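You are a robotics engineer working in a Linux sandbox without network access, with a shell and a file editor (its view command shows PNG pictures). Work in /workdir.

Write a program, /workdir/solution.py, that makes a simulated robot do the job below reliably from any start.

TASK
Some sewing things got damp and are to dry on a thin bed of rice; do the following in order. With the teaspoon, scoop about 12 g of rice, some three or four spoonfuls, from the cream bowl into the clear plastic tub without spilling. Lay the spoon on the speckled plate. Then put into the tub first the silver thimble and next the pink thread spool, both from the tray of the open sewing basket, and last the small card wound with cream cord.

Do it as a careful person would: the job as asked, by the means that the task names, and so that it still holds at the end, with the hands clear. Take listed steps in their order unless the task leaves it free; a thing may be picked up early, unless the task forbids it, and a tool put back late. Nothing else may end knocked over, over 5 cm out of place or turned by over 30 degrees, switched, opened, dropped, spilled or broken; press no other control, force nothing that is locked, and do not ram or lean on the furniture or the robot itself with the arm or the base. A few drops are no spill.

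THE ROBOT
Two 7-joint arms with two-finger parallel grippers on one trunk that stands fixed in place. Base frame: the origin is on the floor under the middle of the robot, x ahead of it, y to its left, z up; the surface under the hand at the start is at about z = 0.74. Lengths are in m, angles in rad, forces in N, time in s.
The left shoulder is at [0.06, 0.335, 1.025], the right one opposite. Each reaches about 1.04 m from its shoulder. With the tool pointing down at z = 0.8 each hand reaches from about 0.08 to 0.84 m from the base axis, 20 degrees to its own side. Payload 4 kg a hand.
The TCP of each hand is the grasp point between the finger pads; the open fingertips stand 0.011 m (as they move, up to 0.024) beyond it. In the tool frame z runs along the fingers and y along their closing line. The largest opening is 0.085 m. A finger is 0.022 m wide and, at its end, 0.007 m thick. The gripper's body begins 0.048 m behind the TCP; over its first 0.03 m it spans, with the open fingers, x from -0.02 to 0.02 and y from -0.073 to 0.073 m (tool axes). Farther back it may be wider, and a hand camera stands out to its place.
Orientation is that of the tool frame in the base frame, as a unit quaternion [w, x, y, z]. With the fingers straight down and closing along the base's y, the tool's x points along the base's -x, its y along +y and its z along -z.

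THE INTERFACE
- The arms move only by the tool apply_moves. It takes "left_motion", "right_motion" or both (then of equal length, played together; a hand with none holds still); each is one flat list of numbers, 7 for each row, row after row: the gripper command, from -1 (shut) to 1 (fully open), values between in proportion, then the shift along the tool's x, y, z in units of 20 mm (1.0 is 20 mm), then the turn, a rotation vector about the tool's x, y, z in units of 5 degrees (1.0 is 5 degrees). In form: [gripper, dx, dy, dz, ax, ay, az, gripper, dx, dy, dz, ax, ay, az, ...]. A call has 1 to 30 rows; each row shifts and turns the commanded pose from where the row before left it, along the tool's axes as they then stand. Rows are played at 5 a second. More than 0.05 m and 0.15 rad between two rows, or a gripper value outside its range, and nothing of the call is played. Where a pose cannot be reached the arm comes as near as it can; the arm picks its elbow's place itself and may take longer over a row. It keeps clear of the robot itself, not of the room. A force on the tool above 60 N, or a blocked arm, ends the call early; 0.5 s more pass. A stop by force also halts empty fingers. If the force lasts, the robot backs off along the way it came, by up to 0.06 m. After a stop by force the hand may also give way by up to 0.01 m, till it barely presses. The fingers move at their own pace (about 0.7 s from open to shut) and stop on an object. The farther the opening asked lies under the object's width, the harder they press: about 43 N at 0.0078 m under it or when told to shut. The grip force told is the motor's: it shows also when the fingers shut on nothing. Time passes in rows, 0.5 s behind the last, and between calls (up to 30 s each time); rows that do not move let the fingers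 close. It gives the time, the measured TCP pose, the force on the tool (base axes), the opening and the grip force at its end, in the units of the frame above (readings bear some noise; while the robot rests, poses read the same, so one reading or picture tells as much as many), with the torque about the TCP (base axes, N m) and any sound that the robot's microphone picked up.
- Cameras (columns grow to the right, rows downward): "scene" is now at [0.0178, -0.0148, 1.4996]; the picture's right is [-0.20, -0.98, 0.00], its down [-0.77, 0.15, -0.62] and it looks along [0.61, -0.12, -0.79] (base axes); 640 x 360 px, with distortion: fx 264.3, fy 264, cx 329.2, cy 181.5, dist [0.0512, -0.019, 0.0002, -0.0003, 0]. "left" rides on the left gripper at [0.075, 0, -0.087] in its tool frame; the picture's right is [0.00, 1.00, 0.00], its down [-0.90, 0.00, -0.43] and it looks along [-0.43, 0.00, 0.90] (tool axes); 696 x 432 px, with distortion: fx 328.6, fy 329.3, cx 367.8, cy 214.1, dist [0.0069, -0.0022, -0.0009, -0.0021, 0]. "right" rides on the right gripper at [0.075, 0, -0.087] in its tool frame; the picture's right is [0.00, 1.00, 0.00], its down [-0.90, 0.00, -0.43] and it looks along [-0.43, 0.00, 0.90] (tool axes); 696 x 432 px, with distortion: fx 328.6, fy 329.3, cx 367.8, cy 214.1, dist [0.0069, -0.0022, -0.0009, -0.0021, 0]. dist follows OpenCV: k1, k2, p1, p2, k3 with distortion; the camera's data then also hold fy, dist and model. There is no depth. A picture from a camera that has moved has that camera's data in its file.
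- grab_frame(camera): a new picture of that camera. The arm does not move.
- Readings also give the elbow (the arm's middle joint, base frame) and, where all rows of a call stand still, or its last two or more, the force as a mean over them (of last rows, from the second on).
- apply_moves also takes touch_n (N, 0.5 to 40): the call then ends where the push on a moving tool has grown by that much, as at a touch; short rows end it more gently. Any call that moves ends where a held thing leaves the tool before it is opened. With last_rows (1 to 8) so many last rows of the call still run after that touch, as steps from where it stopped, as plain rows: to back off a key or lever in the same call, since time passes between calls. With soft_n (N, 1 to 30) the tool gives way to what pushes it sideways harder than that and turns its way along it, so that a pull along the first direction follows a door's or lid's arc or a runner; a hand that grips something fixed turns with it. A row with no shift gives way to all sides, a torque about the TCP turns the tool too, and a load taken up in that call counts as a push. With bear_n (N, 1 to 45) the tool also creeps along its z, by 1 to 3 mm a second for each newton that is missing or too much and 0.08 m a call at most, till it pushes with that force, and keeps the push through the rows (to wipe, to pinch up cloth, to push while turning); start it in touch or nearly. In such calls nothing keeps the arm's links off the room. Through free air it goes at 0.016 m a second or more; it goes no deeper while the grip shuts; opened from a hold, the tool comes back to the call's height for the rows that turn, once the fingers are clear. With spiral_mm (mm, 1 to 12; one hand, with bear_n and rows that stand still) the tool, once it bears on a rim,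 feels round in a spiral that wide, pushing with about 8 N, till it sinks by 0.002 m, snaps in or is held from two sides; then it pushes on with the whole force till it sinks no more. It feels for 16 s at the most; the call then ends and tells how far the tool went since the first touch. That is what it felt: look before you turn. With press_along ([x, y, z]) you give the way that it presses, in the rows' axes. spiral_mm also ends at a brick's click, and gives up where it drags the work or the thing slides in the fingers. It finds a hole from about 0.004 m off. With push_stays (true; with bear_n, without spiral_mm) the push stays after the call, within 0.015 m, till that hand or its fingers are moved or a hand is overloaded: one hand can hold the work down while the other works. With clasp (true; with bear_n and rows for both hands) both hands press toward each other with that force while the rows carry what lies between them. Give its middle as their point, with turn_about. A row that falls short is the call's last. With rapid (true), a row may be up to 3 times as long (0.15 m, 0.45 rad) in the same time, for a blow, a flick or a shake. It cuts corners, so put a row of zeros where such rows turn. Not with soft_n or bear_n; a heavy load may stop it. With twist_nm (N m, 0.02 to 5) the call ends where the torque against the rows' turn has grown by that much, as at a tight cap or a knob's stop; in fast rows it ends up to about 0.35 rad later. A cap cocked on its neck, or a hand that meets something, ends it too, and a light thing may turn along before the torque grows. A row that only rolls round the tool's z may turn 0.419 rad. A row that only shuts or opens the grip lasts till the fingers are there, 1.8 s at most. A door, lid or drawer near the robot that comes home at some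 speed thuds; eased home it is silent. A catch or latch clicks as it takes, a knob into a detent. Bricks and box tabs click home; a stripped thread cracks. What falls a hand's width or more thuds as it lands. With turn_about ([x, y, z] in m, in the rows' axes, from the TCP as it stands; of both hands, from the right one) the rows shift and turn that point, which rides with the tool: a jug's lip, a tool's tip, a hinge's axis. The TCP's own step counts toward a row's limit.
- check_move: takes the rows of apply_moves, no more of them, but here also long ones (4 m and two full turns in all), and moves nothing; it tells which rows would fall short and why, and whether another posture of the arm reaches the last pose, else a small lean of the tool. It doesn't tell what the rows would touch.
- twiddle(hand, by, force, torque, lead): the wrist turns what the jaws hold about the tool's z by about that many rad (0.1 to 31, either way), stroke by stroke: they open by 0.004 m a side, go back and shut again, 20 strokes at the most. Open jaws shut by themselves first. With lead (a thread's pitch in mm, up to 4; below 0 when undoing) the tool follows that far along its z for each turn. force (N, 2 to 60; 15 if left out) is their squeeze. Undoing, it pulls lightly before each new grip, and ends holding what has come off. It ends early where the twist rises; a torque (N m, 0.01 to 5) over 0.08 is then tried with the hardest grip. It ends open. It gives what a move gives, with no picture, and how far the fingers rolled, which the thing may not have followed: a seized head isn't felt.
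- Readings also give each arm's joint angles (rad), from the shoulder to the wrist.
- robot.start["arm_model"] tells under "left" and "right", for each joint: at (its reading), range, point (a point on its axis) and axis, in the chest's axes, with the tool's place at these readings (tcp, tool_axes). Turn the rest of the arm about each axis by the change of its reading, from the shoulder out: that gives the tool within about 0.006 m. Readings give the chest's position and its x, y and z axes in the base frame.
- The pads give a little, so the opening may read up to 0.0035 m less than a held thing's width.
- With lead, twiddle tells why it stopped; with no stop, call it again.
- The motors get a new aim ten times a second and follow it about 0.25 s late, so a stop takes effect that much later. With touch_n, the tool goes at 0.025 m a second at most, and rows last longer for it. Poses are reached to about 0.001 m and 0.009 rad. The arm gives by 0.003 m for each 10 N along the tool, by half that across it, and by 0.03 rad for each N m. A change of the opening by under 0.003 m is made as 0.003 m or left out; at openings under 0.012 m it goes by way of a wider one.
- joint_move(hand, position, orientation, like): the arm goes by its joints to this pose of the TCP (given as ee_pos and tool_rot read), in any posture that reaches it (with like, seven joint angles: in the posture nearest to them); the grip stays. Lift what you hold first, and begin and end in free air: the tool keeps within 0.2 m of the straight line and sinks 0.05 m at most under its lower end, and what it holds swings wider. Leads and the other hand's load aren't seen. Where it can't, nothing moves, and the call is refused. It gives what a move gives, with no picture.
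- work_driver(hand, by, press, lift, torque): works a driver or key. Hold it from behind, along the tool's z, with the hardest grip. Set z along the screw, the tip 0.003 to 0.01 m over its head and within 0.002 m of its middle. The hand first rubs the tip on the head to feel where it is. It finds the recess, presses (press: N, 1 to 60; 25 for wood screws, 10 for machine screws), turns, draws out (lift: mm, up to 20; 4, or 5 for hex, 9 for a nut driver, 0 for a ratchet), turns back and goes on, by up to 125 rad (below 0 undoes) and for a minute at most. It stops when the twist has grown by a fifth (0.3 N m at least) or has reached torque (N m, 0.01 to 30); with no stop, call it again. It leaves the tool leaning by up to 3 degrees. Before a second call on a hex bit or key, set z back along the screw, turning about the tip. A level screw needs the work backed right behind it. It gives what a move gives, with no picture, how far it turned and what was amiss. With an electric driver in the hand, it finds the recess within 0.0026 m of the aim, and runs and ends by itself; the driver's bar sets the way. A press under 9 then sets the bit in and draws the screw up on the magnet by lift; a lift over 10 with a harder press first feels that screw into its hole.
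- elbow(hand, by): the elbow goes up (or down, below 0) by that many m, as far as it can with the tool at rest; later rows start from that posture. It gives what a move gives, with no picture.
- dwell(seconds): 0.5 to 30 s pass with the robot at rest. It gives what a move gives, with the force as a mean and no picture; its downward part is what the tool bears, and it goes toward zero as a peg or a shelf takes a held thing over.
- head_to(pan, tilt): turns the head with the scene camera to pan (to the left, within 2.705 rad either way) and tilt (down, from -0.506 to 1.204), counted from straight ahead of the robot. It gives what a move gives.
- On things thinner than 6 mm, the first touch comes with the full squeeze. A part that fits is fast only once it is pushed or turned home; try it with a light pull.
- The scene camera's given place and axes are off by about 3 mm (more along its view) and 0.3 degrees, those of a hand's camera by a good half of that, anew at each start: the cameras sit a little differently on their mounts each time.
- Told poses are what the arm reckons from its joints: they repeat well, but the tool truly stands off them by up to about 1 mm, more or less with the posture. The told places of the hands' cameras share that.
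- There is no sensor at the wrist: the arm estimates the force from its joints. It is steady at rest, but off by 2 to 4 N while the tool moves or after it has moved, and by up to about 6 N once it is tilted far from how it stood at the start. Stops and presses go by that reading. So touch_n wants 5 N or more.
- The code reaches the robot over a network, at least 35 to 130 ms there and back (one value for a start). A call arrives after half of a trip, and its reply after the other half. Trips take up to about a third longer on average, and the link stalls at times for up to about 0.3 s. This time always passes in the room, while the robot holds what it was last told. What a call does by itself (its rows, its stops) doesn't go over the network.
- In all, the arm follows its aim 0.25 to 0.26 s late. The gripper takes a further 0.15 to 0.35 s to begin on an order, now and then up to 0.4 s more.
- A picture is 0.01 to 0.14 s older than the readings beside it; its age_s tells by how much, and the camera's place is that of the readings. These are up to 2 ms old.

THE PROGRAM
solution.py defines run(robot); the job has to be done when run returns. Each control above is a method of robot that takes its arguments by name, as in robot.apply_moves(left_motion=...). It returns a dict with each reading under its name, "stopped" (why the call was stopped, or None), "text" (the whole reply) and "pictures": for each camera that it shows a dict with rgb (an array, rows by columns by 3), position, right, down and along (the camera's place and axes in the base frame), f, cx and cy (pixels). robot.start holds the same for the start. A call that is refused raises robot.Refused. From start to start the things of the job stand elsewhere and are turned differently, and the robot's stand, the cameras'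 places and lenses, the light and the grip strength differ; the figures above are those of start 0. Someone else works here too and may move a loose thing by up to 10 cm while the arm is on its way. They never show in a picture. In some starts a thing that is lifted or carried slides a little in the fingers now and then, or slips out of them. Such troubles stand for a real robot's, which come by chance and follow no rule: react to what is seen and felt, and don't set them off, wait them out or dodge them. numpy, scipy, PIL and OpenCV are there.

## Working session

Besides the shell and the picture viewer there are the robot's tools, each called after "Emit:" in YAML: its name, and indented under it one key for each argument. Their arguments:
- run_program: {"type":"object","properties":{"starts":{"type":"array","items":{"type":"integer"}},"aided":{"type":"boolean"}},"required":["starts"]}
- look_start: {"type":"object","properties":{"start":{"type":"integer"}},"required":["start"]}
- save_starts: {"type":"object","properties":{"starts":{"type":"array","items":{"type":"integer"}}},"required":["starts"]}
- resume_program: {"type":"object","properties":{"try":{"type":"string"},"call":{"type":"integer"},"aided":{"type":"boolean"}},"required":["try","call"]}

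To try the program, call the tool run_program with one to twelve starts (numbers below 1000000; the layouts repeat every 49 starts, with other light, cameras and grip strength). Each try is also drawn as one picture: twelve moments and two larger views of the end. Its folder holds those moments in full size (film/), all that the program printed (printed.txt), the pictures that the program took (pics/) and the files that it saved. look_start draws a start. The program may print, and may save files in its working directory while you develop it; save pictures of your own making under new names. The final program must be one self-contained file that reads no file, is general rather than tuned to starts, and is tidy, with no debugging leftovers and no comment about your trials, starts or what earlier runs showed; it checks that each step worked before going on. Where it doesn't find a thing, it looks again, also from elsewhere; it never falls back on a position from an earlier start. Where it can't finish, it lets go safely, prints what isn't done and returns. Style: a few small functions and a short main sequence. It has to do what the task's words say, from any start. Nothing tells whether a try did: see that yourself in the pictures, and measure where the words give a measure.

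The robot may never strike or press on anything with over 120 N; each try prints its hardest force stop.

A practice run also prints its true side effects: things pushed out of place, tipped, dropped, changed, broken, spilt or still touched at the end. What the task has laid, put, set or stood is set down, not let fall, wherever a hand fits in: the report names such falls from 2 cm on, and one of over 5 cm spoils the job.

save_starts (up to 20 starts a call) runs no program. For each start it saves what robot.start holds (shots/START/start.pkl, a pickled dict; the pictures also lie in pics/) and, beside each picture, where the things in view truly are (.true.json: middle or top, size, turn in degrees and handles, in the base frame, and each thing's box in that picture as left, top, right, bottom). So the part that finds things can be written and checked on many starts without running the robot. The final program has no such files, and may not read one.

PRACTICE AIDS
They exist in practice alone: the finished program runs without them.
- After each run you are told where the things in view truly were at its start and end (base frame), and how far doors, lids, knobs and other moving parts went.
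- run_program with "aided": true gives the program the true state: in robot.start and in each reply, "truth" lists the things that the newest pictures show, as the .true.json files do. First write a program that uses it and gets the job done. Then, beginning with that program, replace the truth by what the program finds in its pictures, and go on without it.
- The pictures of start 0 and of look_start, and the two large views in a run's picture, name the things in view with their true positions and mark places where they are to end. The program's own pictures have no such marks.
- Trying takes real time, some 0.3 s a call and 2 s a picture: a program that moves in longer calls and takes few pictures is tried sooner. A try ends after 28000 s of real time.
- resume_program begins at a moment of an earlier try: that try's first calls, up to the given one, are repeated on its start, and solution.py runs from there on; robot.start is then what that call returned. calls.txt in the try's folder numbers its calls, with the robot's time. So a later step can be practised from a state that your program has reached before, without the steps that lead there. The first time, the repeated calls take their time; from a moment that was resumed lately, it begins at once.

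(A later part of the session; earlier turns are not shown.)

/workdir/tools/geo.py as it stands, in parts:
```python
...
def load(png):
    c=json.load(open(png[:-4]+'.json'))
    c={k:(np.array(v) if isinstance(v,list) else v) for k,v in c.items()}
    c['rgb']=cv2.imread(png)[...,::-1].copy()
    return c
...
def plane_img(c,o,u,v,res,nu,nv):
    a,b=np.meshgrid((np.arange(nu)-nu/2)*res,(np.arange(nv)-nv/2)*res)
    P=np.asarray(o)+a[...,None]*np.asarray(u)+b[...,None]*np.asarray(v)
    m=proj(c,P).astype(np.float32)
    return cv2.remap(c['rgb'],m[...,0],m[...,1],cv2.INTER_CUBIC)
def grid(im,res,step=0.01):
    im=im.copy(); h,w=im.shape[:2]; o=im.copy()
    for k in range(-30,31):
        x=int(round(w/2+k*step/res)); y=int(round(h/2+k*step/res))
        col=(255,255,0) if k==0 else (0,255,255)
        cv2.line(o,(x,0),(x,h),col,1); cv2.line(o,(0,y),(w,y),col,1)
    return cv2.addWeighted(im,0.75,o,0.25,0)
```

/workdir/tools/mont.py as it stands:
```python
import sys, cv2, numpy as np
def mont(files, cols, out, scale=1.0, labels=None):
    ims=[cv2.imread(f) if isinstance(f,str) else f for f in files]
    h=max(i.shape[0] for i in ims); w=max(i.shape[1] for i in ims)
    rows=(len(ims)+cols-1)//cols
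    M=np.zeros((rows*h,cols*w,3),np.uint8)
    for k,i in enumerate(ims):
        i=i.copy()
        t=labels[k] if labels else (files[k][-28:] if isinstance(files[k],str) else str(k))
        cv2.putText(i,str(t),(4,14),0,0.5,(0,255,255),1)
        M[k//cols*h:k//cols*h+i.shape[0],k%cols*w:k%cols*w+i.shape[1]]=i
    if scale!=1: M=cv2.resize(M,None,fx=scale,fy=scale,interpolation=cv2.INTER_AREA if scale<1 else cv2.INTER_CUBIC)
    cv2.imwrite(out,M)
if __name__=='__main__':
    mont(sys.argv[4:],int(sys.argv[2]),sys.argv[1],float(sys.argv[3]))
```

View /workdir/view/m1.png

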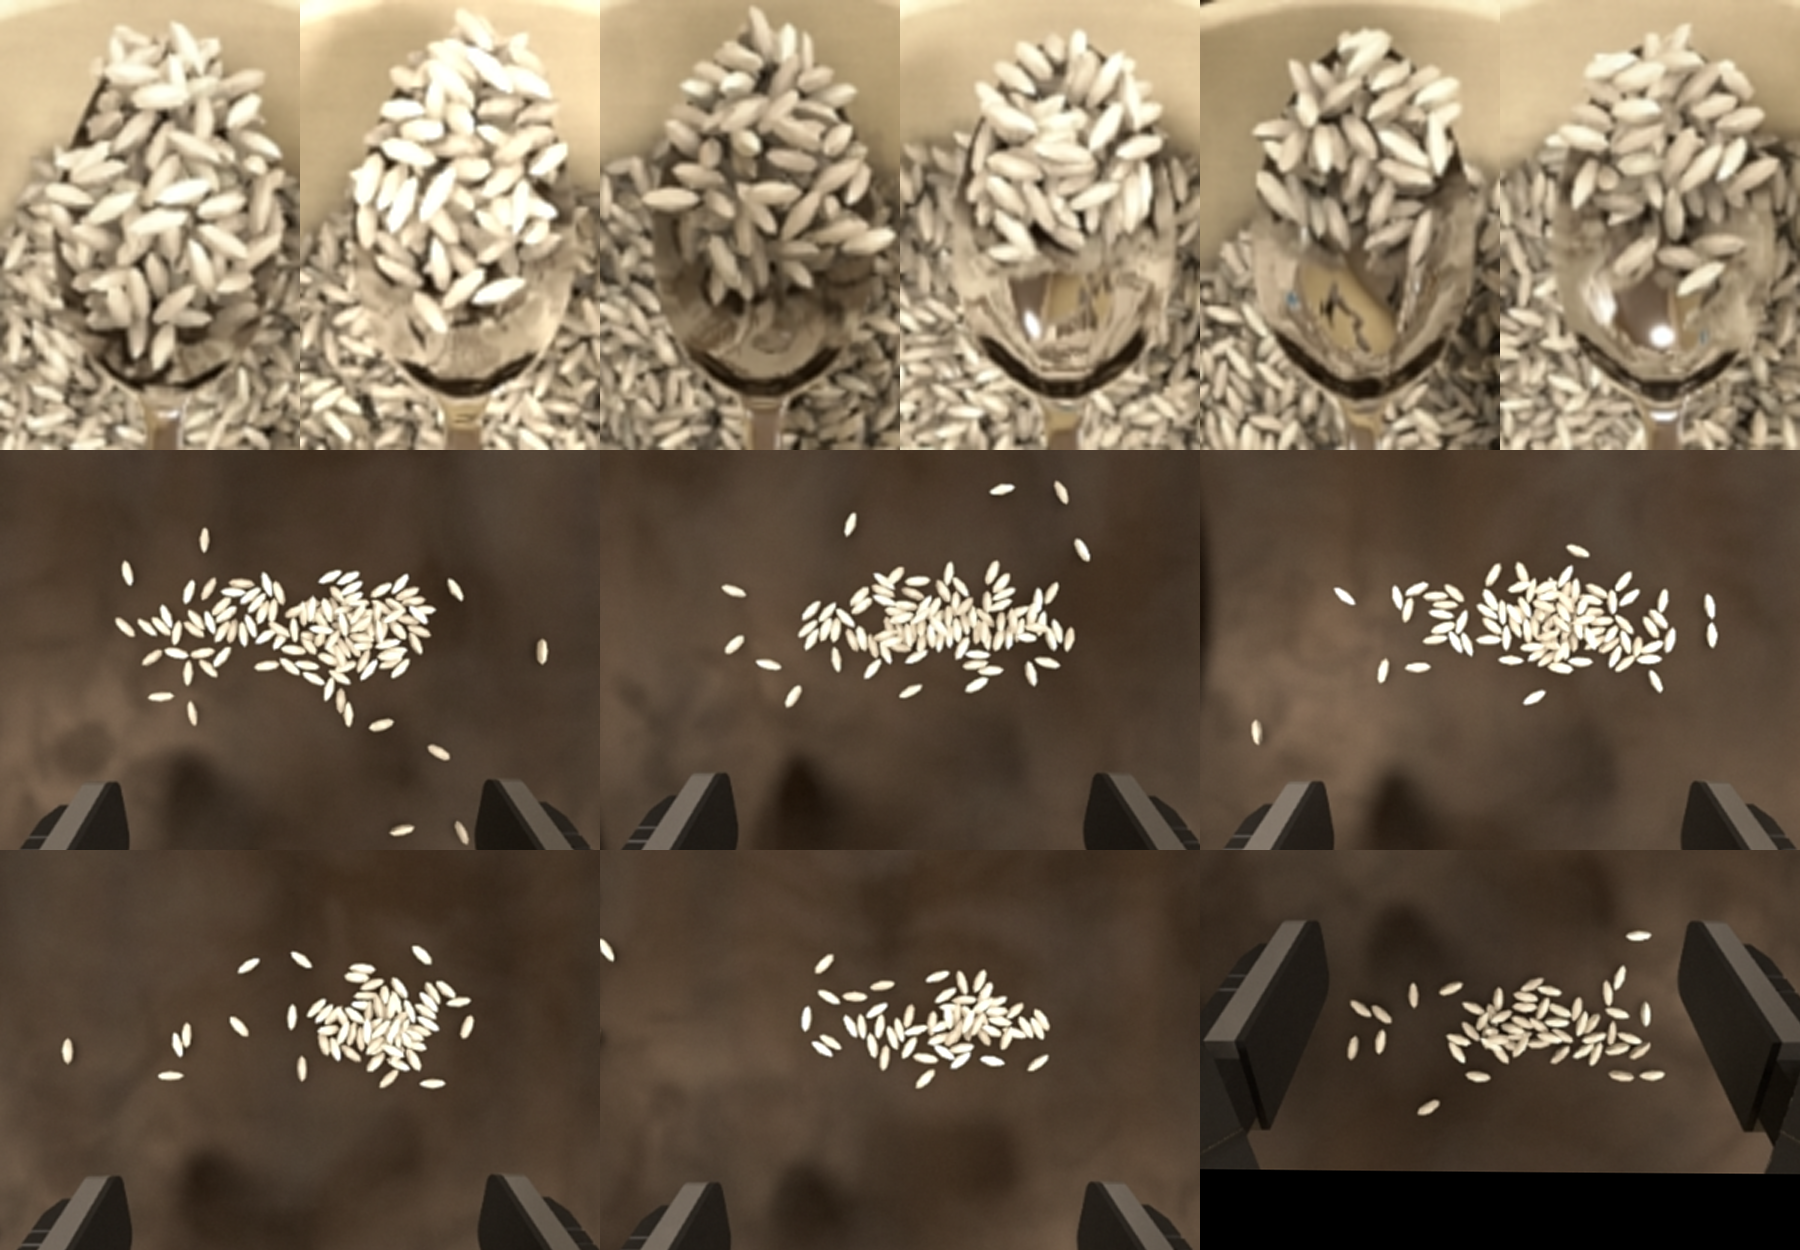

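```bash
cd /workdir; python3 - <<'E'
import sys; sys.path.insert(0,'tools')
from geo import *
from mont import mont
D='runs/008_start4/'
def pk(n): return pickle.load(open(D+n+'.pkl','rb'))['pictures']['right']
spots = [(x, y) for x in (0.58, 0.72) for y in (-0.36, -0.46, -0.56)]
for k,(x,y) in enumerate(spots):
    im=plane_img(pk('spot%d'%k),[x,y,.7412],[1,0,0],[0,-1,0],0.0002,900,600).astype(np.float32).mean(2)
    bg=np.median(im[im>10]); fg=np.percentile(im[im>2.0*bg],60)
    m=(im>(bg+fg)/2).astype(np.uint8)
    n,l,st,_=cv2.connectedComponentsWithStats(m)
    a=st[1:,4]*0.04
    m2=cv2.morphologyEx(m,cv2.MORPH_CLOSE,cv2.getStructuringElement(2,(5,5)))
    single=np.median(a[(a>6)&(a<19)])
    print(k,round(bg),round(fg),'area',round(a.sum()),round(m2.sum()*.04),'single',round(single,1),'n',round(a.sum()/single))
P='runs/005_start0/pics/'
a=grid(plane_img(load(P+'003_left.png'),[.69,.319,.836],[1,0,0],[0,-1,0],0.0003,1000,700),.0003)
b=grid(plane_img(load(P+'016_right.png'),[.77,-.18,.79],[1,0,0],[0,-1,0],0.0002,600,700),.0002)
cv2.imwrite('view/m1.png',np.hstack([a,b])[...,::-1])
E
```

```text
0 60 233 area 1489 1559 single 15.0 n 99
1 63 231 area 1276 1324 single 15.4 n 83
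2 70 244 area 1212 1273 single 15.4 n 79
3 61 236 area 842 878 single 15.1 n 56
4 61 240 area 778 802 single 14.9 n 52
5 50 196 area 762 782 single 15.0 n 51
```

View /workdir/view/m1.png

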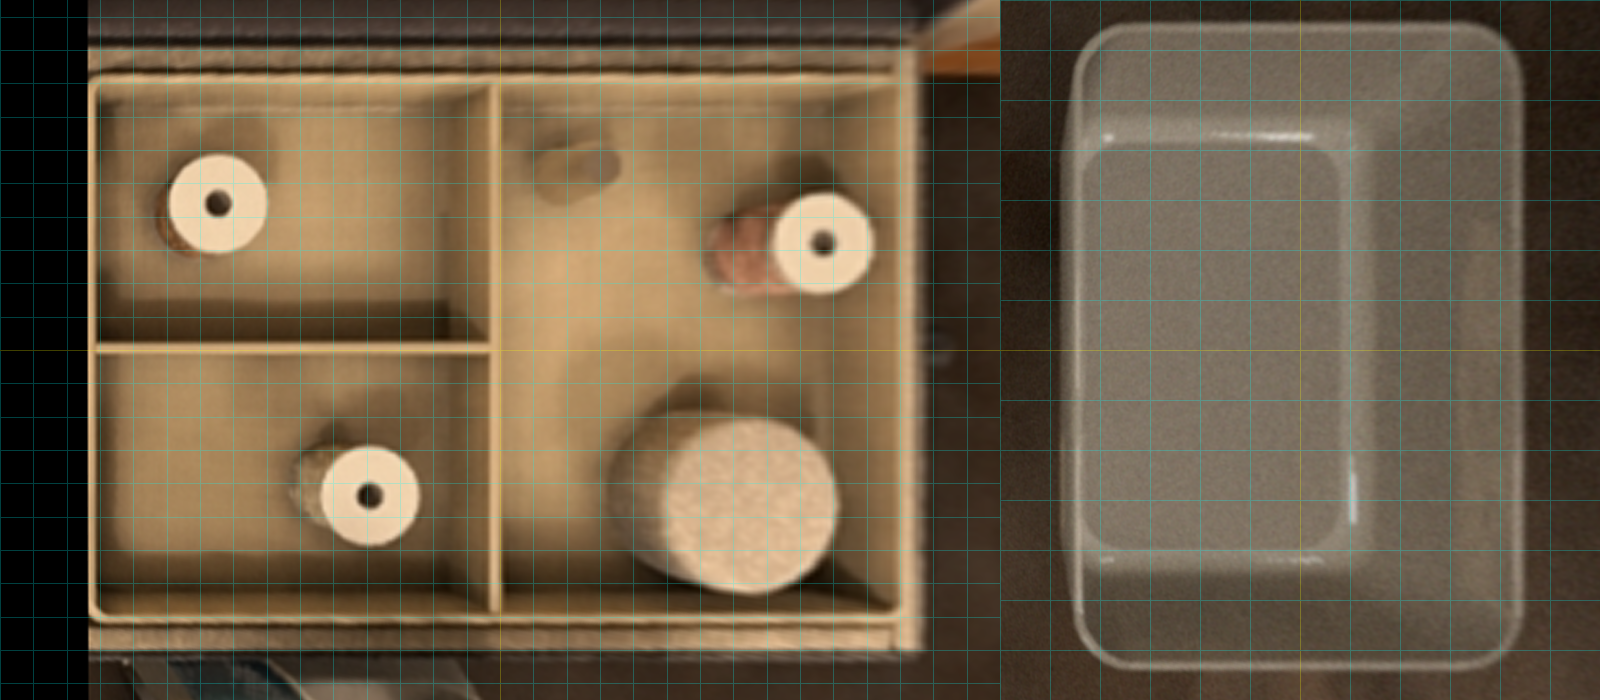

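```bash
cd /workdir; cat > dev/p1_geom.py <<'E'
import itertools

import cv2
import numpy as np
from scipy.optimize import minimize
from scipy.spatial.transform import Rotation

TABLE = 0.74
SHOULDERS = {"left": (0.06, 0.335, 1.025), "right": (0.06, -0.335, 1.025)}
LEAST_YAW = {"left": 150.0, "right": -115.0}    # where the last joint's range begins
ARM_SPAN = 0.722                                # shoulder to wrist, elbow still a little bent
HAND_LENGTH = 0.31                              # wrist to TCP
LENS = np.array([0.075, 0.0, -0.087])           # hand camera in the tool frame


class Trouble(Exception):
    """A step did not work out."""


# ---------------------------------------------------------------- poses (4 x 4, angles in degrees)

def frame(point=(0, 0, 0), yaw=0.0, pitch=0.0, roll=0.0):
    pose = np.eye(4)
    pose[:3, :3] = Rotation.from_euler("ZYX", [yaw, pitch, roll], degrees=True).as_matrix()
    pose[:3, 3] = point
    return pose


def hand(point, yaw, lean=0.0):
    """Fingers down, camera side towards yaw, fingers leaning to that side by lean."""
    return frame(point, yaw, -lean, 180.0)


def apply(pose, points):
    return np.asarray(points, float) @ pose[:3, :3].T + pose[:3, 3]


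def raised(pose, height):
    return frame((0, 0, height)) @ pose


def pinned(pose, own_point, place):
    """The pose shifted so that its own_point lies at place."""
    return frame(np.asarray(place) - apply(pose, own_point)) @ pose


def heading(pose):
    return np.degrees(np.arctan2(pose[1, 0], pose[0, 0]))


def wrap(angle, least=-180.0):
    return (angle - least) % 360.0 + least


def turn_between(a, b):
    return Rotation.from_matrix(a[:3, :3].T @ b[:3, :3]).as_rotvec()


def gap_between(a, b):
    return np.linalg.norm(a[:3, 3] - b[:3, 3])


def blend(a, b, part):
    pose = np.eye(4)
    pose[:3, :3] = a[:3, :3] @ Rotation.from_rotvec(part * turn_between(a, b)).as_matrix()
    pose[:3, 3] = a[:3, 3] + part * (b[:3, 3] - a[:3, 3])
    return pose


def tip_depth(opening):
    """How far the fingertips stand beyond the TCP."""
    return np.sqrt(0.0575 ** 2 - (opening / 2 - 0.0055) ** 2) - 0.0335

E
cat > dev/e5.py <<'E'
import pickle
class Lost(Trouble): pass

class Arm:
    def __init__(self, robot, side):
        self.robot, self.side, self.grip, self.holding = robot, side, 1.0, False
        self.note(robot.start)

    def note(self, reply):
        self.reply = reply
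        w, x, y, z = reply[self.side + "_tool_rot"]
        self.pose = frame(reply[self.side + "_ee_pos"])
        self.pose[:3, :3] = Rotation.from_quat([x, y, z, w]).as_matrix()
        self.opening = reply[self.side + "_finger_gap"]

    def play(self, rows, **stops):
        for first in range(0, len(rows), 30):
            flat = [float(v) for row in rows[first:first + 30] for v in row]
            self.note(self.robot.apply_moves(**{self.side + "_motion": flat}, **stops))
            r = self.reply
            extra = [l for l in r['text'].split('\n') if not l.startswith(('time', 'left_', 'right_', 'chest', 'head pan', 'left joints', 'right joints', 'stops so'))]
            print('  ', r['time'], self.side, np.round(self.pose[:3, 3], 4), 'gap', self.opening, r[self.side + '_gripper_force'], 'q', r[self.side + '_joint angles'], 'elb', r[self.side + '_elbow'], extra or '')
            if self.holding and self.opening < 0.003:
                self.holding = False
                raise Lost()
            if self.reply["stopped"]:
                return False
        return True

    def follow(self, poses, step=0.04, turn=0.13, **stops):
        rows, last = [], self.pose
        for pose in poses:
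            spin = turn_between(last, pose)
            count = int(max(gap_between(last, pose) / step, np.linalg.norm(spin) / turn)) + 1
            shift = (pose[:3, 3] - last[:3, 3]) / count
            for k in range(count):
                axes = blend(last, pose, k / count)[:3, :3]
                rows.append([self.grip, *(shift @ axes / 0.02), *(np.degrees(spin) / count / 5)])
            last = pose
        return self.play(rows, **stops)

    def yaw(self, pose):
        return wrap(np.degrees(np.arctan2(pose[0, 1], -pose[1, 1])), LEAST_YAW[self.side])

    def sweep(self, a, b):
        ya, yb = self.yaw(a), self.yaw(b)
        n = int(max(gap_between(a, b) / 0.035, abs(ya - yb) / 7)) + 1
        out = []
        for part in np.arange(1, n + 1) / n:
            pose = frame(yaw=ya + part * (yb - ya)) @ blend(frame(yaw=-ya) @ a, frame(yaw=-yb) @ b, part)
            pose[:3, 3] = a[:3, 3] + part * (b[:3, 3] - a[:3, 3])
            out.append(pose)
        return out

    def travel(self, goal, z=0):
        a = raised(self.pose, max(0, z - self.pose[2, 3])); b = raised(goal, max(0, z - goal[2, 3]))
        return self.follow([a] + self.sweep(a, b) + [goal])

    def fingers(self, opening):
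        self.grip = float(np.clip(opening / 0.0425 - 1, -1, 1))
        self.holding = False
        self.play([[self.grip, 0, 0, 0, 0, 0, 0]])
        self.holding = opening == 0 and self.opening > 0.003

    def look(self, tag):
        r = self.robot.grab_frame(camera=self.side)
        pic = r['pictures'][self.side]
        for t in r['truth']:
            k = t['name']
            if k == 'thread spool':
                if k in KNOWN and np.linalg.norm(np.array(t['centre']) - KNOWN[k]['centre']) > 0.02 and any(np.linalg.norm(np.array(t['centre']) - o) < 0.02 for o in OTHER): continue
                if k not in KNOWN: continue
            if k in KNOWN and np.linalg.norm(np.array(t['centre']) - KNOWN[k]['centre']) > 0.002 or k in KNOWN and abs(KNOWN[k].get('tilt', 0) - t.get('tilt', 0)) > 2:
                print('   CHANGE', k, KNOWN[k]['centre'], '->', t['centre'], t.get('yaw'), t.get('tilt'), 'in tool', np.round(apply(np.linalg.inv(self.pose), t['centre']), 4))
            KNOWN[k] = t
        pickle.dump(dict(pic=pic, truth=r['truth'], known=dict(KNOWN), pose=self.pose, opening=self.opening, tag=tag), open('v%02d_%s.pkl' % (next(COUNT), tag), 'wb'))
        return r

KNOWN, OTHER, COUNT = {}, [], itertools.count()

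def view(target, yaw, lean, distance):
    a = np.radians(15)
    return pinned(hand((0, 0, 0), yaw, lean), LENS + distance * np.array([-np.sin(a), 0, np.cos(a)]), target)

def centre(name): return np.array(KNOWN[name]['centre'])

def pick(arm, name, yaw, lean, width, bite, floor, z):
    for k in range(4):
        c = centre(name)
        arm.travel(view(c, yaw, lean, 0.19), z if k == 0 else 0)
        arm.look(name.split()[-1] + '_' + arm.side)
        if np.linalg.norm(centre(name) - c) < 0.004: break
    arm.fingers(min(0.085, width + 0.012))
    c = centre(name)
    g = pinned(hand((0, 0, 0), yaw, lean), (0, 0, tip_depth(width)), (c[0], c[1], floor + bite))
    arm.follow([raised(g, 0.035)])
    arm.look(name.split()[-1] + '_near')
    arm.follow([g], step=0.005, touch_n=6)
    arm.fingers(0)
    arm.follow([raised(g, 0.05)], step=0.015)
    arm.look(name.split()[-1] + '_held')

def place(arm, name, xy, yaw, lean, width, bite, floor, z):
    g = pinned(hand((0, 0, 0), yaw, lean), (0, 0, tip_depth(width)), (*xy, floor + bite))
    arm.travel(raised(g, 0.06), z)
    arm.look(name.split()[-1] + '_over')
    arm.follow([raised(g, 0.015)], step=0.01)
    arm.follow([raised(g, -0.004)], step=0.003, touch_n=5)
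    print('   touch at', np.round(arm.pose[:3, 3] - g[:3, 3], 4))
    arm.fingers(arm.opening + 0.007)
    arm.follow([raised(g, 0.07)], step=0.015)

def tub_place(arm, name, dx, dy, width, bite):
    t = centre('notions tub')
    place(arm, name, (t[0] + dx, t[1] + dy), 0, 20, width, bite, 0.743, 0.88)
    arm.fingers(0.085)
    arm.travel(view(t, 0, 20, 0.22))
    arm.look('tub')

def run(robot):
    L, R = Arm(robot, 'left'), Arm(robot, 'right')
    for t in robot.start['truth']:
        if t['name'] != 'thread spool': KNOWN[t['name']] = t
    L.follow([raised(L.pose, max(0, 1.09 - L.pose[2, 3]))])
    for y in (0.0, -0.2, -0.4):
        R.travel(pinned(hand((0, 0, 0), 90, 25), LENS, (0.53, y - 0.03, 1.15)), 1.04)
        R.look('survey')
    R.travel(pinned(hand((0, 0, 0), 90, 5), LENS, (0.53, -0.42, 1.15)))
    R.look('survey')
    spools = []
    for x in (0.45, 0.62, 0.75):
        L.travel(pinned(hand((0, 0, 0), 360, 25), LENS, (x, 0.33, 1.15)))
        spools += [t for t in L.look('tray')['truth'] if t['name'] == 'thread spool']
    KNOWN['thread spool'] = max(spools, key=lambda t: t['centre'][0])
    OTHER[:] = [t['centre'] for t in spools if t['centre'][0] < centre('thread spool')[0] - 0.03]
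    park = hand((0.58, 0.36, 1.12), 360, 15)
    L.travel(park)
    for attempt in range(3):
        try:
            for k in range(4):
                c = centre('teaspoon'); sy = KNOWN['teaspoon']['yaw']
                yaw = sy if -70 < wrap(sy, -115) < 200 else sy + 180
                lean = 25 if yaw == sy and np.linalg.norm(apply(frame(c, sy), (-0.09, 0, 0))[:2] - centre('drinking glass')[:2]) > 0.14 else 0
                R.travel(view(c, yaw, 15, 0.28), 0.97)
                R.look('spoon')
                if np.linalg.norm(centre('teaspoon') - c) < 0.004: break
            R.fingers(0.025)
            g = frame((c[0], c[1], TABLE), sy) @ pinned(hand((0, 0, 0), yaw - sy, lean), (-0.011 if lean else 0, 0, 0.024), (-0.026 if lean else -0.019, 0, 0.0007))
            R.follow([raised(g, 0.06)]); R.look('spoon_hover')
            R.follow([raised(g, 0.018)]); R.look('spoon_near')
            R.follow([g], step=0.003, touch_n=6)
            R.fingers(0)
            R.look('spoon_grip')
            off = np.linalg.inv(frame((c[0], c[1], TABLE), sy)) @ R.pose
            for name in ('cereal bowl', 'notions tub', 'cereal bowl', 'plate'):
                t = centre(name)
                goal = frame((t[0] - 0.03 * (name != 'plate'), t[1] - 0.03 * (name != 'plate'), 0.84), 45) @ off
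                if name == 'notions tub' and not lean: continue
                R.travel(goal, 0.95 if R.pose[2, 3] < 0.8 else 0); R.look('spoon_held')
            t = centre('plate')
            goal = frame((t[0], t[1], 0.748), 45) @ off
            R.follow([raised(goal, 0.02)])
            R.follow([raised(goal, -0.005)], step=0.003, touch_n=5)
            print('   touch at', np.round(R.pose[:3, 3] - goal[:3, 3], 4))
            R.fingers(0.025)
            R.follow([raised(goal, 0.1)]); R.look('spoon_laid')
            R.fingers(0.085)
            break
        except Lost:
            print('LOST spoon'); R.look('lost'); R.travel(raised(R.pose, 0.1)); R.look('lost'); R.fingers(0.085)
    rest = hand((0.5, -0.2, 0.97), 0, 20)
    R.travel(rest, 0.97)
    free = [(x, y) for x in (0.36, 0.42, 0.48, 0.54) for y in (-0.02, 0.04, 0.1)]
    spot = max(free, key=lambda p: min(0.12, np.linalg.norm(centre('card of piping cord')[:2] - p)) + min(0.16, np.linalg.norm(centre('drinking glass')[:2] - p)) + 0.1 * p[1])
    for name, yaw, lean, width, bite, dx, dy in (('thimble', 270, 0, 0.018, 0.009, -0.016, 0.036), ('thread spool', 360, 18, 0.029, 0.012, 0.021, 0.031)):
        try:
            if name == 'thimble' and centre(name)[0] > 0.75: yaw, lean = 300, 15
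            pick(L, name, yaw, lean, width, bite, 0.81, 1.04 if False else 0)
            L.travel(hand((0.45, 0.31, 0.94), 360, lean), 0.94)
            place(L, name, spot, 360, lean, width, bite, TABLE, 0.94)
            L.fingers(0.085)
            L.travel(view(centre(name), 360, lean, 0.19)); L.look('laid')
            L.travel(hand((0.47, 0.32, 1.0), 360, 15), 1.0)
            L.travel(hand((0.62, 0.35, 1.0), 360, 15), 1.0)
            pick(R, name, 0, 20, width, bite + 0.002, TABLE, 0.97)
            tub_place(R, name, dx, dy, width, bite + 0.002)
            R.travel(rest)
        except Lost:
            print('LOST', name)
            for A in (L, R):
                if A.grip < 0:
                    A.look('lost'); A.fingers(0.085); A.travel(view(centre(name), A.yaw(A.pose), 20, 0.28), 0.95); A.look('lost')
            L.travel(hand((0.62, 0.35, 1.0), 360, 15), 1.03); R.travel(rest, 0.97)
    try:
        name = 'card of piping cord'
        pick(R, name, wrap(2 * KNOWN[name]['yaw'], -120) / 2, 20, 0.06, 0.013, TABLE, 0.97)
        tub_place(R, name, 0, -0.016, 0.06, 0.013)
    except Lost:
        print('LOST card'); R.look('lost'); R.fingers(0.085); R.travel(view(centre(name), 0, 20, 0.28), 0.95); R.look('lost')
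E
cat dev/p1_geom.py dev/e5.py > solution.py; python3 -c "import solution"
```

```text
(no output)
```

Emit:
run_program:
  starts: [1,2]
  aided: true

```text
start 1: the program ran to its end; ended at 194 s after 139 calls; force stops 0; side effects: none; picture: runs/009_start1/film.png
truly, at the start (base frame, m): teaspoon middle [0.446, 0.014, 0.747], turned -23.0 degrees; cereal bowl middle [0.59, -0.15, 0.774], turned 90.0 degrees; notions tub middle [0.77, -0.13, 0.765], turned 90.0 degrees; plate middle [0.564, -0.477, 0.753], turned -80.0 degrees; thread spool middle [0.785, 0.4, 0.825], turned 90.0 degrees; card of piping cord middle [0.427, 0.122, 0.755], turned -167.0 degrees; drinking glass middle [0.405, -0.128, 0.814], turned 90.0 degrees; starch can cap middle [0.498, 0.392, 0.864], turned 100.0 degrees; steam iron middle [0.66, 0.219, 0.863], turned -81.0 degrees; starch can middle [0.498, 0.392, 0.803], turned 100.0 degrees; steam iron cord middle [0.428, 0.322, 0.749]; thread spool middle [0.65, 0.325, 0.825], turned 90.0 degrees; thread spool middle [0.605, 0.412, 0.825], turned 90.0 degrees; notions tray middle [0.69, 0.369, 0.821], turned 90.0 degrees; steam iron plug middle [0.33, 0.557, 0.875], turned 0.0 degrees
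truly, at the end (base frame, m): teaspoon middle [0.564, -0.477, 0.754], turned 45.0 degrees; cereal bowl middle [0.59, -0.15, 0.774], turned 90.0 degrees; notions tub middle [0.769, -0.127, 0.765], turned 89.0 degrees; plate middle [0.564, -0.477, 0.753], turned -80.0 degrees; thimble middle [0.756, -0.09, 0.754], turned 179.0 degrees; thread spool middle [0.792, -0.094, 0.759], turned 84.0 degrees; card of piping cord middle [0.769, -0.142, 0.759], turned 179.0 degrees; thread spool middle [0.65, 0.325, 0.825], turned 90.0 degrees; starch can cap middle [0.498, 0.392, 0.864], turned 100.0 degrees; thread spool middle [0.605, 0.412, 0.825], turned 90.0 degrees; sewing basket lid middle [0.69, 0.511, 0.914], turned to 108.0 degrees (shut 0.0, open 108.0); notions tray middle [0.69, 0.369, 0.821], turned 90.0 degrees; steam iron middle [0.66, 0.219, 0.863], turned -81.0 degrees; elastic roll middle [0.765, 0.322, 0.824], turned 90.0 degrees; sewing basket middle [0.69, 0.369, 0.784], turned 90.0 degrees; starch can middle [0.498, 0.392, 0.803], turned 100.0 degrees
truly, parts that move: sewing basket lid turns from 0 (shut) to 108 (open) degrees: 108 at the start, 108 to 108 on the way, 108 at the end; basket handle turns from -116 (shut) to 116 (open) degrees: 116 at the start, 116 to 116 on the way, 116 at the end; steam iron heat dial turns from 0 (shut) to 270 (open) degrees: 0 at the start, 0 to 0 on the way, 0 at the end
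.911, 0.672, -0.291, 1.752, 0.787, 0.66, -1.508] elb [0.2239, -0.1279, 1.355] 
   175.9 right [0.3713 0.1092 0.8372] gap 0.072 0.0 q [0.911, 0.67, -0.291, 1.752, 0.787, 0.66, -1.508] elb [0.2239, -0.1279, 1.355] 
   176.8 right [0.422  0.1198 0.805 ] gap 0.072 0.1 q [0.841, 0.785, -0.293, 1.646, 0.82, 0.642, -1.454] elb [0.262, -0.1129, 1.324] 
   178.8 right [0.4202 0.1207 0.7703] gap 0.072 0.0 q [0.883, 0.841, -0.232, 1.665, 0.867, 0.562, -1.524] elb [0.2629, -0.0922, 1.307] 
   180.5 right [0.4199 0.1208 0.771 ] gap 0.06 30.1 q [0.881, 0.838, -0.234, 1.667, 0.869, 0.56, -1.518] elb [0.2631, -0.093, 1.3069] 
   181.8 right [0.4211 0.1204 0.8198] gap 0.06 30.1 q [0.838, 0.763, -0.304, 1.632, 0.787, 0.677, -1.41] elb [0.258, -0.1192, 1.3301] 
   CHANGE card of piping cord [0.427, 0.122, 0.755] -> [0.428, 0.122, 0.804] -167.0 1 in tool [ 0.0013 -0.0001  0.0173]
   185.9 right [ 0.7615 -0.1417  0.8335] gap 0.06 29.4 q [0.124, 1.0, -0.417, 1.075, 0.62, 0.843, -0.665] elb [0.4109, -0.2921, 1.2539] 
   CHANGE card of piping cord [0.428, 0.122, 0.804] -> [0.768, -0.142, 0.817] -180.0 2 in tool [0.0004 0.0003 0.0177]
   187.5 right [ 0.7624 -0.1404  0.7881] gap 0.06 29.7 q [0.14, 1.059, -0.382, 1.098, 0.637, 0.761, -0.695] elb [0.423, -0.285, 1.2332] 
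   189.0 right [ 0.763  -0.1394  0.7803] gap 0.06 29.7 q [0.143, 1.072, -0.375, 1.096, 0.639, 0.747, -0.698] elb [0.4251, -0.2831, 1.2278] ["stopped in row 5 (right hand): the force on the tool changed by as much as was asked; the commanded pose now lies on the row's line, as far along as the tool got"]
   touch at [0.0003 0.0006 0.0069]
   190.2 right [ 0.7627 -0.1394  0.7801] gap 0.0668 0.2 q [0.148, 1.073, -0.37, 1.091, 0.639, 0.757, -0.698] elb [0.4251, -0.2811, 1.2279] 
   191.8 right [ 0.7624 -0.1407  0.8436] gap 0.0668 0.1 q [0.129, 0.99, -0.41, 1.058, 0.592, 0.864, -0.632] elb [0.4081, -0.291, 1.2581] 
   192.9 right [ 0.7624 -0.1406  0.8437] gap 0.0853 0.1 q [0.129, 0.99, -0.41, 1.058, 0.592, 0.864, -0.632] elb [0.4081, -0.291, 1.2581] 
   194.2 right [ 0.7092 -0.1239  0.877 ] gap 0.0853 0.1 q [0.164, 0.85, -0.394, 1.237, 0.581, 0.841, -0.728] elb [0.3708, -0.2839, 1.3041] 
   CHANGE notions tub [0.769, -0.124, 0.765] -> [0.769, -0.127, 0.765] 89.0 0 in tool [0.0183 0.0027 0.1256]
   CHANGE thread spool [0.79, -0.094, 0.759] -> [0.792, -0.094, 0.759] 84.0 0 in tool [ 0.0378 -0.0304  0.139 ]
   CHANGE card of piping cord [0.768, -0.142, 0.817] -> [0.769, -0.142, 0.759] 179.0 0 in tool [0.0163 0.0177 0.1313]

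start 2: the program ran to its end; ended at 221 s after 154 calls; force stops 0; side effects: drawer teaspoon tipped; picture: runs/009_start2/film.png
truly, at the start (base frame, m): teaspoon middle [0.358, -0.073, 0.747], turned 65.0 degrees; cereal bowl middle [0.64, -0.2, 0.774], turned 90.0 degrees; notions tub middle [0.82, -0.18, 0.765], turned 90.0 degrees; plate middle [0.404, -0.519, 0.753], turned -86.0 degrees; thimble middle [0.775, 0.375, 0.82], turned 90.0 degrees; thread spool middle [0.835, 0.35, 0.825], turned 90.0 degrees; card of piping cord middle [0.563, -0.016, 0.755], turned -70.0 degrees; steam iron middle [0.71, 0.169, 0.863], turned -81.0 degrees; starch can cap middle [0.548, 0.342, 0.864], turned 100.0 degrees; drinking glass middle [0.455, -0.178, 0.814], turned 90.0 degrees; thread spool middle [0.7, 0.275, 0.825], turned 90.0 degrees; starch can middle [0.548, 0.342, 0.803], turned 100.0 degrees; steam iron cord middle [0.478, 0.272, 0.749]; thread spool middle [0.655, 0.362, 0.825], turned 90.0 degrees; notions tray middle [0.74, 0.319, 0.821], turned 90.0 degrees; sewing basket middle [0.74, 0.319, 0.784], turned 90.0 degrees
truly, at the end (base frame, m): teaspoon middle [0.403, -0.519, 0.751], turned 45.0 degrees; cereal bowl middle [0.64, -0.2, 0.774], turned 90.0 degrees; notions tub middle [0.819, -0.179, 0.765], turned 90.0 degrees; plate middle [0.404, -0.519, 0.753], turned -86.0 degrees; thimble middle [0.803, -0.143, 0.754], turned 151.0 degrees; thread spool middle [0.841, -0.145, 0.759], turned 97.0 degrees; card of piping cord middle [0.818, -0.194, 0.759], turned 180.0 degrees; starch can cap middle [0.548, 0.342, 0.864], turned 100.0 degrees; thread spool middle [0.655, 0.362, 0.825], turned 90.0 degrees; sewing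 basket lid middle [0.74, 0.461, 0.914], turned to 108.0 degrees (shut 0.0, open 108.0); thread spool middle [0.7, 0.275, 0.825], turned 90.0 degrees; starch can middle [0.548, 0.342, 0.803], turned 100.0 degrees; notions tray middle [0.74, 0.319, 0.821], turned 90.0 degrees; steam iron middle [0.71, 0.169, 0.863], turned -81.0 degrees; sewing basket middle [0.74, 0.319, 0.784], turned 90.0 degrees; basket handle middle [0.74, 0.409, 0.772], turned to 116.0 degrees (shut -116.0, open 116.0)
truly, parts that move: sewing basket lid turns from 0 (shut) to 108 (open) degrees: 108 at the start, 108 to 108 on the way, 108 at the end; basket handle turns from -116 (shut) to 116 (open) degrees: 116 at the start, 116 to 116 on the way, 116 at the end; steam iron heat dial turns from 0 (shut) to 270 (open) degrees: 0 at the start, 0 to 0 on the way, 0 at the end

   205.8 right [ 0.5647 -0.0216  0.7705] gap 0.0601 30.9 q [-0.106, 1.257, -1.105, 1.307, 0.808, 1.026, 1.016] elb [0.455, -0.381, 1.16] ['hardest press of base, trunk or arm so far: 44 N']
   207.1 right [ 0.5647 -0.0219  0.8214] gap 0.0601 30.9 q [-0.113, 1.18, -1.14, 1.288, 0.752, 1.098, 1.014] elb [0.4429, -0.383, 1.1899] ['hardest press of base, trunk or arm so far: 44 N']
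   CHANGE card of piping cord [0.563, -0.016, 0.755] -> [0.563, -0.016, 0.806] -70.0 1 in tool [0.0004 0.0004 0.0166]
   211.8 right [ 0.8126 -0.1928  0.833 ] gap 0.0601 30.5 q [0.033, 1.115, -0.524, 0.845, 0.668, 0.97, -0.517] elb [0.4371, -0.324, 1.213] ['hardest press of base, trunk or arm so far: 44 N']
   CHANGE card of piping cord [0.563, -0.016, 0.806] -> [0.818, -0.193, 0.812] 180.0 4 in tool [-0.002   0.0001  0.0216]
   213.4 right [ 0.8122 -0.1912  0.7883] gap 0.0601 30.5 q [0.037, 1.161, -0.492, 0.895, 0.684, 0.869, -0.552] elb [0.444, -0.3218, 1.1959] ['hardest press of base, trunk or arm so far: 44 N']
   215.3 right [ 0.8138 -0.1916  0.7809] gap 0.0601 30.7 q [0.038, 1.169, -0.482, 0.895, 0.684, 0.853, -0.555] elb [0.4458, -0.3209, 1.1919] ['hardest press of base, trunk or arm so far: 44 N', "stopped in row 7 (right hand): the force on the tool changed by as much as was asked; the commanded pose now lies on the row's line, as far along as the tool got"]
   touch at [0.0011 0.0004 0.0075]
   216.5 right [ 0.8127 -0.192   0.7801] gap 0.0676 0.2 q [0.037, 1.175, -0.487, 0.887, 0.677, 0.864, -0.546] elb [0.447, -0.3219, 1.19] ['hardest press of base, trunk or arm so far: 44 N']
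   218.1 right [ 0.8129 -0.1922  0.8438] gap 0.0676 0.2 q [0.035, 1.094, -0.506, 0.855, 0.641, 0.962, -0.497] elb [0.432, -0.3229, 1.221] ['hardest press of base, trunk or arm so far: 44 N']
   219.2 right [ 0.8128 -0.1918  0.8436] gap 0.0853 0.1 q [0.035, 1.094, -0.506, 0.855, 0.641, 0.962, -0.497] elb [0.432, -0.3229, 1.221] ['hardest press of base, trunk or arm so far: 44 N']
   220.6 right [ 0.7583 -0.1759  0.8774] gap 0.0853 0.0 q [0.042, 0.937, -0.492, 1.08, 0.63, 0.922, -0.607] elb [0.397, -0.322, 1.2761] ['hardest press of base, trunk or arm so far: 44 N']
   CHANGE notions tub [0.819, -0.176, 0.765] -> [0.819, -0.179, 0.765] 90.0 0 in tool [0.019  0.0025 0.1263]
   CHANGE thread spool [0.839, -0.146, 0.759] -> [0.841, -0.145, 0.759] 97.0 0 in tool [ 0.0376 -0.0315  0.1393]
   CHANGE card of piping cord [0.818, -0.193, 0.812] -> [0.818, -0.194, 0.759] 180.0 0 in tool [0.0161 0.0175 0.1317]
```

```bash
cd /workdir; ls -l --time-style=full-iso runs/009_start*/film.png runs/009_start*/solution.py runs/009_start*/v00*; cat > tools/log.sh <<'E'
sed -E "s/ q \[[^]]*\]//; s/ elb \[[^]]*\]//; s/: the force on the tool changed.*//; s/'hardest press of base, trunk or arm so far/'HP/" $1 | cut -c1-170
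E
sh tools/log.sh runs/009_start2/printed.txt | head -50; echo ...; sh tools/log.sh runs/009_start1/printed.txt | grep -E "CHANGE|touch|\['|\[\"" | head -40
```

```text
-rw-r--r-- 1 agent agent 1640589 1970-01-01 00:00:00.000000000 +0000 runs/009_start1/film.png
-rw-r--r-- 1 agent agent   12318 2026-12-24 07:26:27.243203447 +0000 runs/009_start1/solution.py
-rw-r--r-- 1 agent agent  905519 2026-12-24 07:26:32.323882132 +0000 runs/009_start1/v00_survey.pkl
-rw-r--r-- 1 agent agent 1656038 1970-01-01 00:00:00.000000000 +0000 runs/009_start2/film.png
-rw-r--r-- 1 agent agent   12318 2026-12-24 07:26:25.900015793 +0000 runs/009_start2/solution.py
-rw-r--r-- 1 agent agent  905417 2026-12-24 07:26:31.386572307 +0000 runs/009_start2/v00_survey.pkl
   1.0 left [0.5246 0.1435 1.0901] gap 0.0853 0.0 
   4.6 right [ 0.5302 -0.0615  1.0393] gap 0.0853 0.1 
   6.8 right [ 0.5299 -0.2612  1.0392] gap 0.0853 0.0 
   9.0 right [ 0.531  -0.462   1.0392] gap 0.0853 0.1 
   10.7 right [ 0.5298 -0.4866  1.0576] gap 0.0853 0.0 
   16.9 left [0.4187 0.3298 1.0403] gap 0.0853 0.1 
   19.0 left [0.5891 0.3302 1.0391] gap 0.0853 0.1 
   21.0 left [0.7187 0.3306 1.0393] gap 0.0853 0.1 
   23.1 left [0.5792 0.3602 1.1207] gap 0.0853 0.1 
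   27.0 right [ 0.3378 -0.1181  0.9229] gap 0.0853 0.0 
   28.6 right [ 0.338  -0.1182  0.9228] gap 0.0256 0.1 
   29.9 right [ 0.3499 -0.0904  0.8239] gap 0.0256 0.0 
   30.9 right [ 0.3503 -0.0898  0.7828] gap 0.0256 0.1 
   33.0 right [ 0.3499 -0.0906  0.7643] gap 0.0256 0.1 
   34.3 right [ 0.3502 -0.0906  0.7646] gap 0.0076 31.1 
   37.1 right [ 0.4958 -0.1798  0.9505] gap 0.0 22.2 ['heard: thud', 'stopped in row 11 (right hand): the held thing left the tool; the commanded pose is now the measured
LOST spoon
   CHANGE teaspoon [0.358, -0.073, 0.747] -> [0.335, -0.111, 0.748] -18.0 176 in tool [-0.0399 -0.1697  0.203 ]
   38.7 right [ 0.4956 -0.1791  1.0509] gap 0.0 21.5 
   40.6 right [ 0.4957 -0.1791  1.0506] gap 0.0853 0.0 
   44.2 right [ 0.2869 -0.0961  0.9242] gap 0.0853 0.0 
   45.8 right [ 0.2868 -0.0962  0.9244] gap 0.0248 0.0 
   47.1 right [ 0.3101 -0.1035  0.8278] gap 0.0248 0.1 
   48.1 right [ 0.3098 -0.1025  0.7847] gap 0.0248 0.0 
   50.0 right [ 0.3105 -0.1025  0.7669] gap 0.0248 0.0 
   51.3 right [ 0.3106 -0.1025  0.7671] gap 0.0076 30.7 
   56.3 right [ 0.5916 -0.2467  0.8675] gap 0.0076 31.0 
   CHANGE teaspoon [0.335, -0.111, 0.748] -> [0.61, -0.228, 0.848] 45.0 176 in tool [ 0.0155 -0.0001  0.0288]
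   58.6 right [ 0.772  -0.2289  0.8677] gap 0.0076 30.8 
   CHANGE teaspoon [0.61, -0.228, 0.848] -> [0.791, -0.211, 0.849] 44.0 176 in tool [0.0157 0.0005 0.028 ]
   60.8 right [ 0.5901 -0.2486  0.8678] gap 0.0076 30.5 
   CHANGE teaspoon [0.791, -0.211, 0.849] -> [0.609, -0.23, 0.849] 45.0 176 in tool [0.0161 0.0004 0.0282]
   64.1 right [ 0.3859 -0.537   0.868 ] gap 0.0076 30.7 
   CHANGE teaspoon [0.609, -0.23, 0.849] -> [0.405, -0.519, 0.849] 45.0 176 in tool [0.0158 0.0007 0.0283]
   65.2 right [ 0.3857 -0.5364  0.7955] gap 0.0076 30.9 
   67.9 right [ 0.3848 -0.5369  0.7716] gap 0.0076 31.2 ["stopped in row 9 (right hand)
   touch at [-0.0005 -0.     -0.0035]
   69.1 right [ 0.3854 -0.5369  0.7719] gap 0.0252 0.1 
   70.2 right [ 0.3853 -0.5371  0.8752] gap 0.0252 0.0 
   CHANGE teaspoon [0.405, -0.519, 0.849] -> [0.403, -0.519, 0.751] 45.0 177 in tool [-0.0294 -0.0007  0.1233]
   71.9 right [ 0.3853 -0.537   0.8749] gap 0.0853 0.1 
   75.8 right [ 0.5017 -0.1996  0.9687] gap 0.0853 0.0 
   78.9 left [0.7011 0.3963 0.9725] gap 0.0853 0.0 ['the left upper arm leant on something, up to 51 N', 'HP: 44 N', 'stopped in row 9 (left hand): the arm was blocked (u
   80.8 left [0.7011 0.3963 0.9726] gap 0.03 0.0 ['HP: 44 N']
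   81.9 left [0.7716 0.3799 0.8768] gap 0.03 0.1 ['HP: 44 N']
   84.0 left [0.7727 0.3802 0.8421] gap 0.03 0.0 ['HP: 44 N']
   85.1 left [0.7726 0.3801 0.8421] gap 0.0172 30.8 ['HP: 44 N']
   86.5 left [0.7715 0.3811 0.8924] gap 0.0172 30.6 ['HP: 44 N']
   CHANGE thimble [0.775, 0.375, 0.82] -> [0.774, 0.376, 0.871] 91.0 1 in tool [-0.0001  0.0004  0.0221]
   89.9 left [0.4493 0.3108 0.9396] gap 0.0168 30.5 ['HP: 44 N']
...
   CHANGE sewing pin [0.753, 0.152, 0.763] -> [0.739, 0.152, 0.763] -86.0 2 in tool [0.0779 0.2081 0.3412]
   CHANGE teaspoon [0.446, 0.014, 0.747] -> [0.561, -0.18, 0.847] 45.0 0 in tool [0.016  0.0003 0.0302]
   CHANGE teaspoon [0.561, -0.18, 0.847] -> [0.74, -0.16, 0.847] 45.0 0 in tool [ 0.0162 -0.0002  0.03  ]
   CHANGE sewing pin [0.739, 0.152, 0.763] -> [0.753, 0.152, 0.763] 98.0 2 in tool [ 0.189  -0.213   0.2015]
   CHANGE teaspoon [0.74, -0.16, 0.847] -> [0.56, -0.181, 0.847] 45.0 0 in tool [0.0152 0.0002 0.0302]
   CHANGE teaspoon [0.56, -0.181, 0.847] -> [0.563, -0.477, 0.847] 45.0 3 in tool [ 0.0161 -0.0002  0.0306]
   50.2 right [ 0.5446 -0.4953  0.7754] gap 0.0075 29.6 ["stopped in row 9 (right hand)
   touch at [-0.0002  0.0008 -0.0002]
   CHANGE teaspoon [0.563, -0.477, 0.847] -> [0.564, -0.477, 0.754] 45.0 4 in tool [-0.0271  0.0002  0.1216]
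   CHANGE thimble [0.725, 0.425, 0.82] -> [0.725, 0.425, 0.871] 90.0 0 in tool [-0.0005  0.0006  0.0218]
   CHANGE thimble [0.725, 0.425, 0.871] -> [0.541, 0.101, 0.808] -180.0 5 in tool [-0.0001 -0.001   0.0247]
   77.8 left [0.5403 0.1    0.7758] gap 0.0168 29.8 ["stopped in row 6 (left hand)
   touch at [0.0003 0.     0.0029]
   CHANGE thimble [0.541, 0.101, 0.808] -> [0.54, 0.1, 0.75] 180.0 0 in tool [0.0252 0.0013 0.1547]
   CHANGE thimble [0.54, 0.1, 0.75] -> [0.541, 0.1, 0.801] 179.0 0 in tool [ 0.0007 -0.0001  0.0244]
   CHANGE thimble [0.541, 0.1, 0.801] -> [0.755, -0.094, 0.814] 179.0 0 in tool [0.0005 0.0003 0.0246]
   106.6 right [ 0.746  -0.0938  0.7774] gap 0.0165 30.0 ["stopped in row 7 (right hand)
   touch at [0.0002 0.0002 0.0009]
   CHANGE notions tub [0.77, -0.13, 0.765] -> [0.768, -0.126, 0.765] 89.0 0 in tool [ 0.0165 -0.0047  0.1252]
   CHANGE thimble [0.755, -0.094, 0.814] -> [0.755, -0.091, 0.754] 179.0 0 in tool [ 0.0004 -0.0396  0.1311]
   CHANGE thread spool [0.785, 0.4, 0.825] -> [0.783, 0.4, 0.875] 90.0 0 in tool [-0.0006 -0.0003  0.0202]
   CHANGE thread spool [0.783, 0.4, 0.875] -> [0.54, 0.1, 0.815] 90.0 0 in tool [ 0.0001 -0.0002  0.0209]
   133.3 left [0.5329 0.0999 0.7747] gap 0.0288 29.5 ["stopped in row 6 (left hand)
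   touch at [ 0.0001 -0.0001  0.0005]
   CHANGE thread spool [0.54, 0.1, 0.815] -> [0.539, 0.1, 0.755] 90.0 0 in tool [0.0062 0.0002 0.1537]
   CHANGE thread spool [0.539, 0.1, 0.755] -> [0.54, 0.101, 0.805] 90.0 1 in tool [ 0.0012 -0.0007  0.0228]
   CHANGE thread spool [0.54, 0.101, 0.805] -> [0.791, -0.094, 0.818] 90.0 0 in tool [0.0014 0.0003 0.0225]
   162.9 right [ 0.7817 -0.0955  0.7802] gap 0.0288 29.7 ["stopped in row 7 (right hand)
   touch at [ 0.0007 -0.0005  0.0013]
   CHANGE notions tub [0.768, -0.126, 0.765] -> [0.769, -0.124, 0.765] 89.0 0 in tool [ 0.019  -0.0022  0.1262]
   CHANGE thimble [0.755, -0.091, 0.754] -> [0.756, -0.089, 0.754] 179.0 0 in tool [ 0.0032 -0.0373  0.132 ]
   CHANGE thread spool [0.791, -0.094, 0.818] -> [0.79, -0.094, 0.759] 90.0 0 in tool [ 0.0368 -0.0322  0.1389]
   CHANGE card of piping cord [0.427, 0.122, 0.755] -> [0.428, 0.122, 0.804] -167.0 1 in tool [ 0.0013 -0.0001  0.0173]
   CHANGE card of piping cord [0.428, 0.122, 0.804] -> [0.768, -0.142, 0.817] -180.0 2 in tool [0.0004 0.0003 0.0177]
   189.0 right [ 0.763  -0.1394  0.7803] gap 0.06 29.7 ["stopped in row 5 (right hand)
   touch at [0.0003 0.0006 0.0069]
   CHANGE notions tub [0.769, -0.124, 0.765] -> [0.769, -0.127, 0.765] 89.0 0 in tool [0.0183 0.0027 0.1256]
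   CHANGE thread spool [0.79, -0.094, 0.759] -> [0.792, -0.094, 0.759] 84.0 0 in tool [ 0.0378 -0.0304  0.139 ]
   CHANGE card of piping cord [0.768, -0.142, 0.817] -> [0.769, -0.142, 0.759] 179.0 0 in tool [0.0163 0.0177 0.1313]
```

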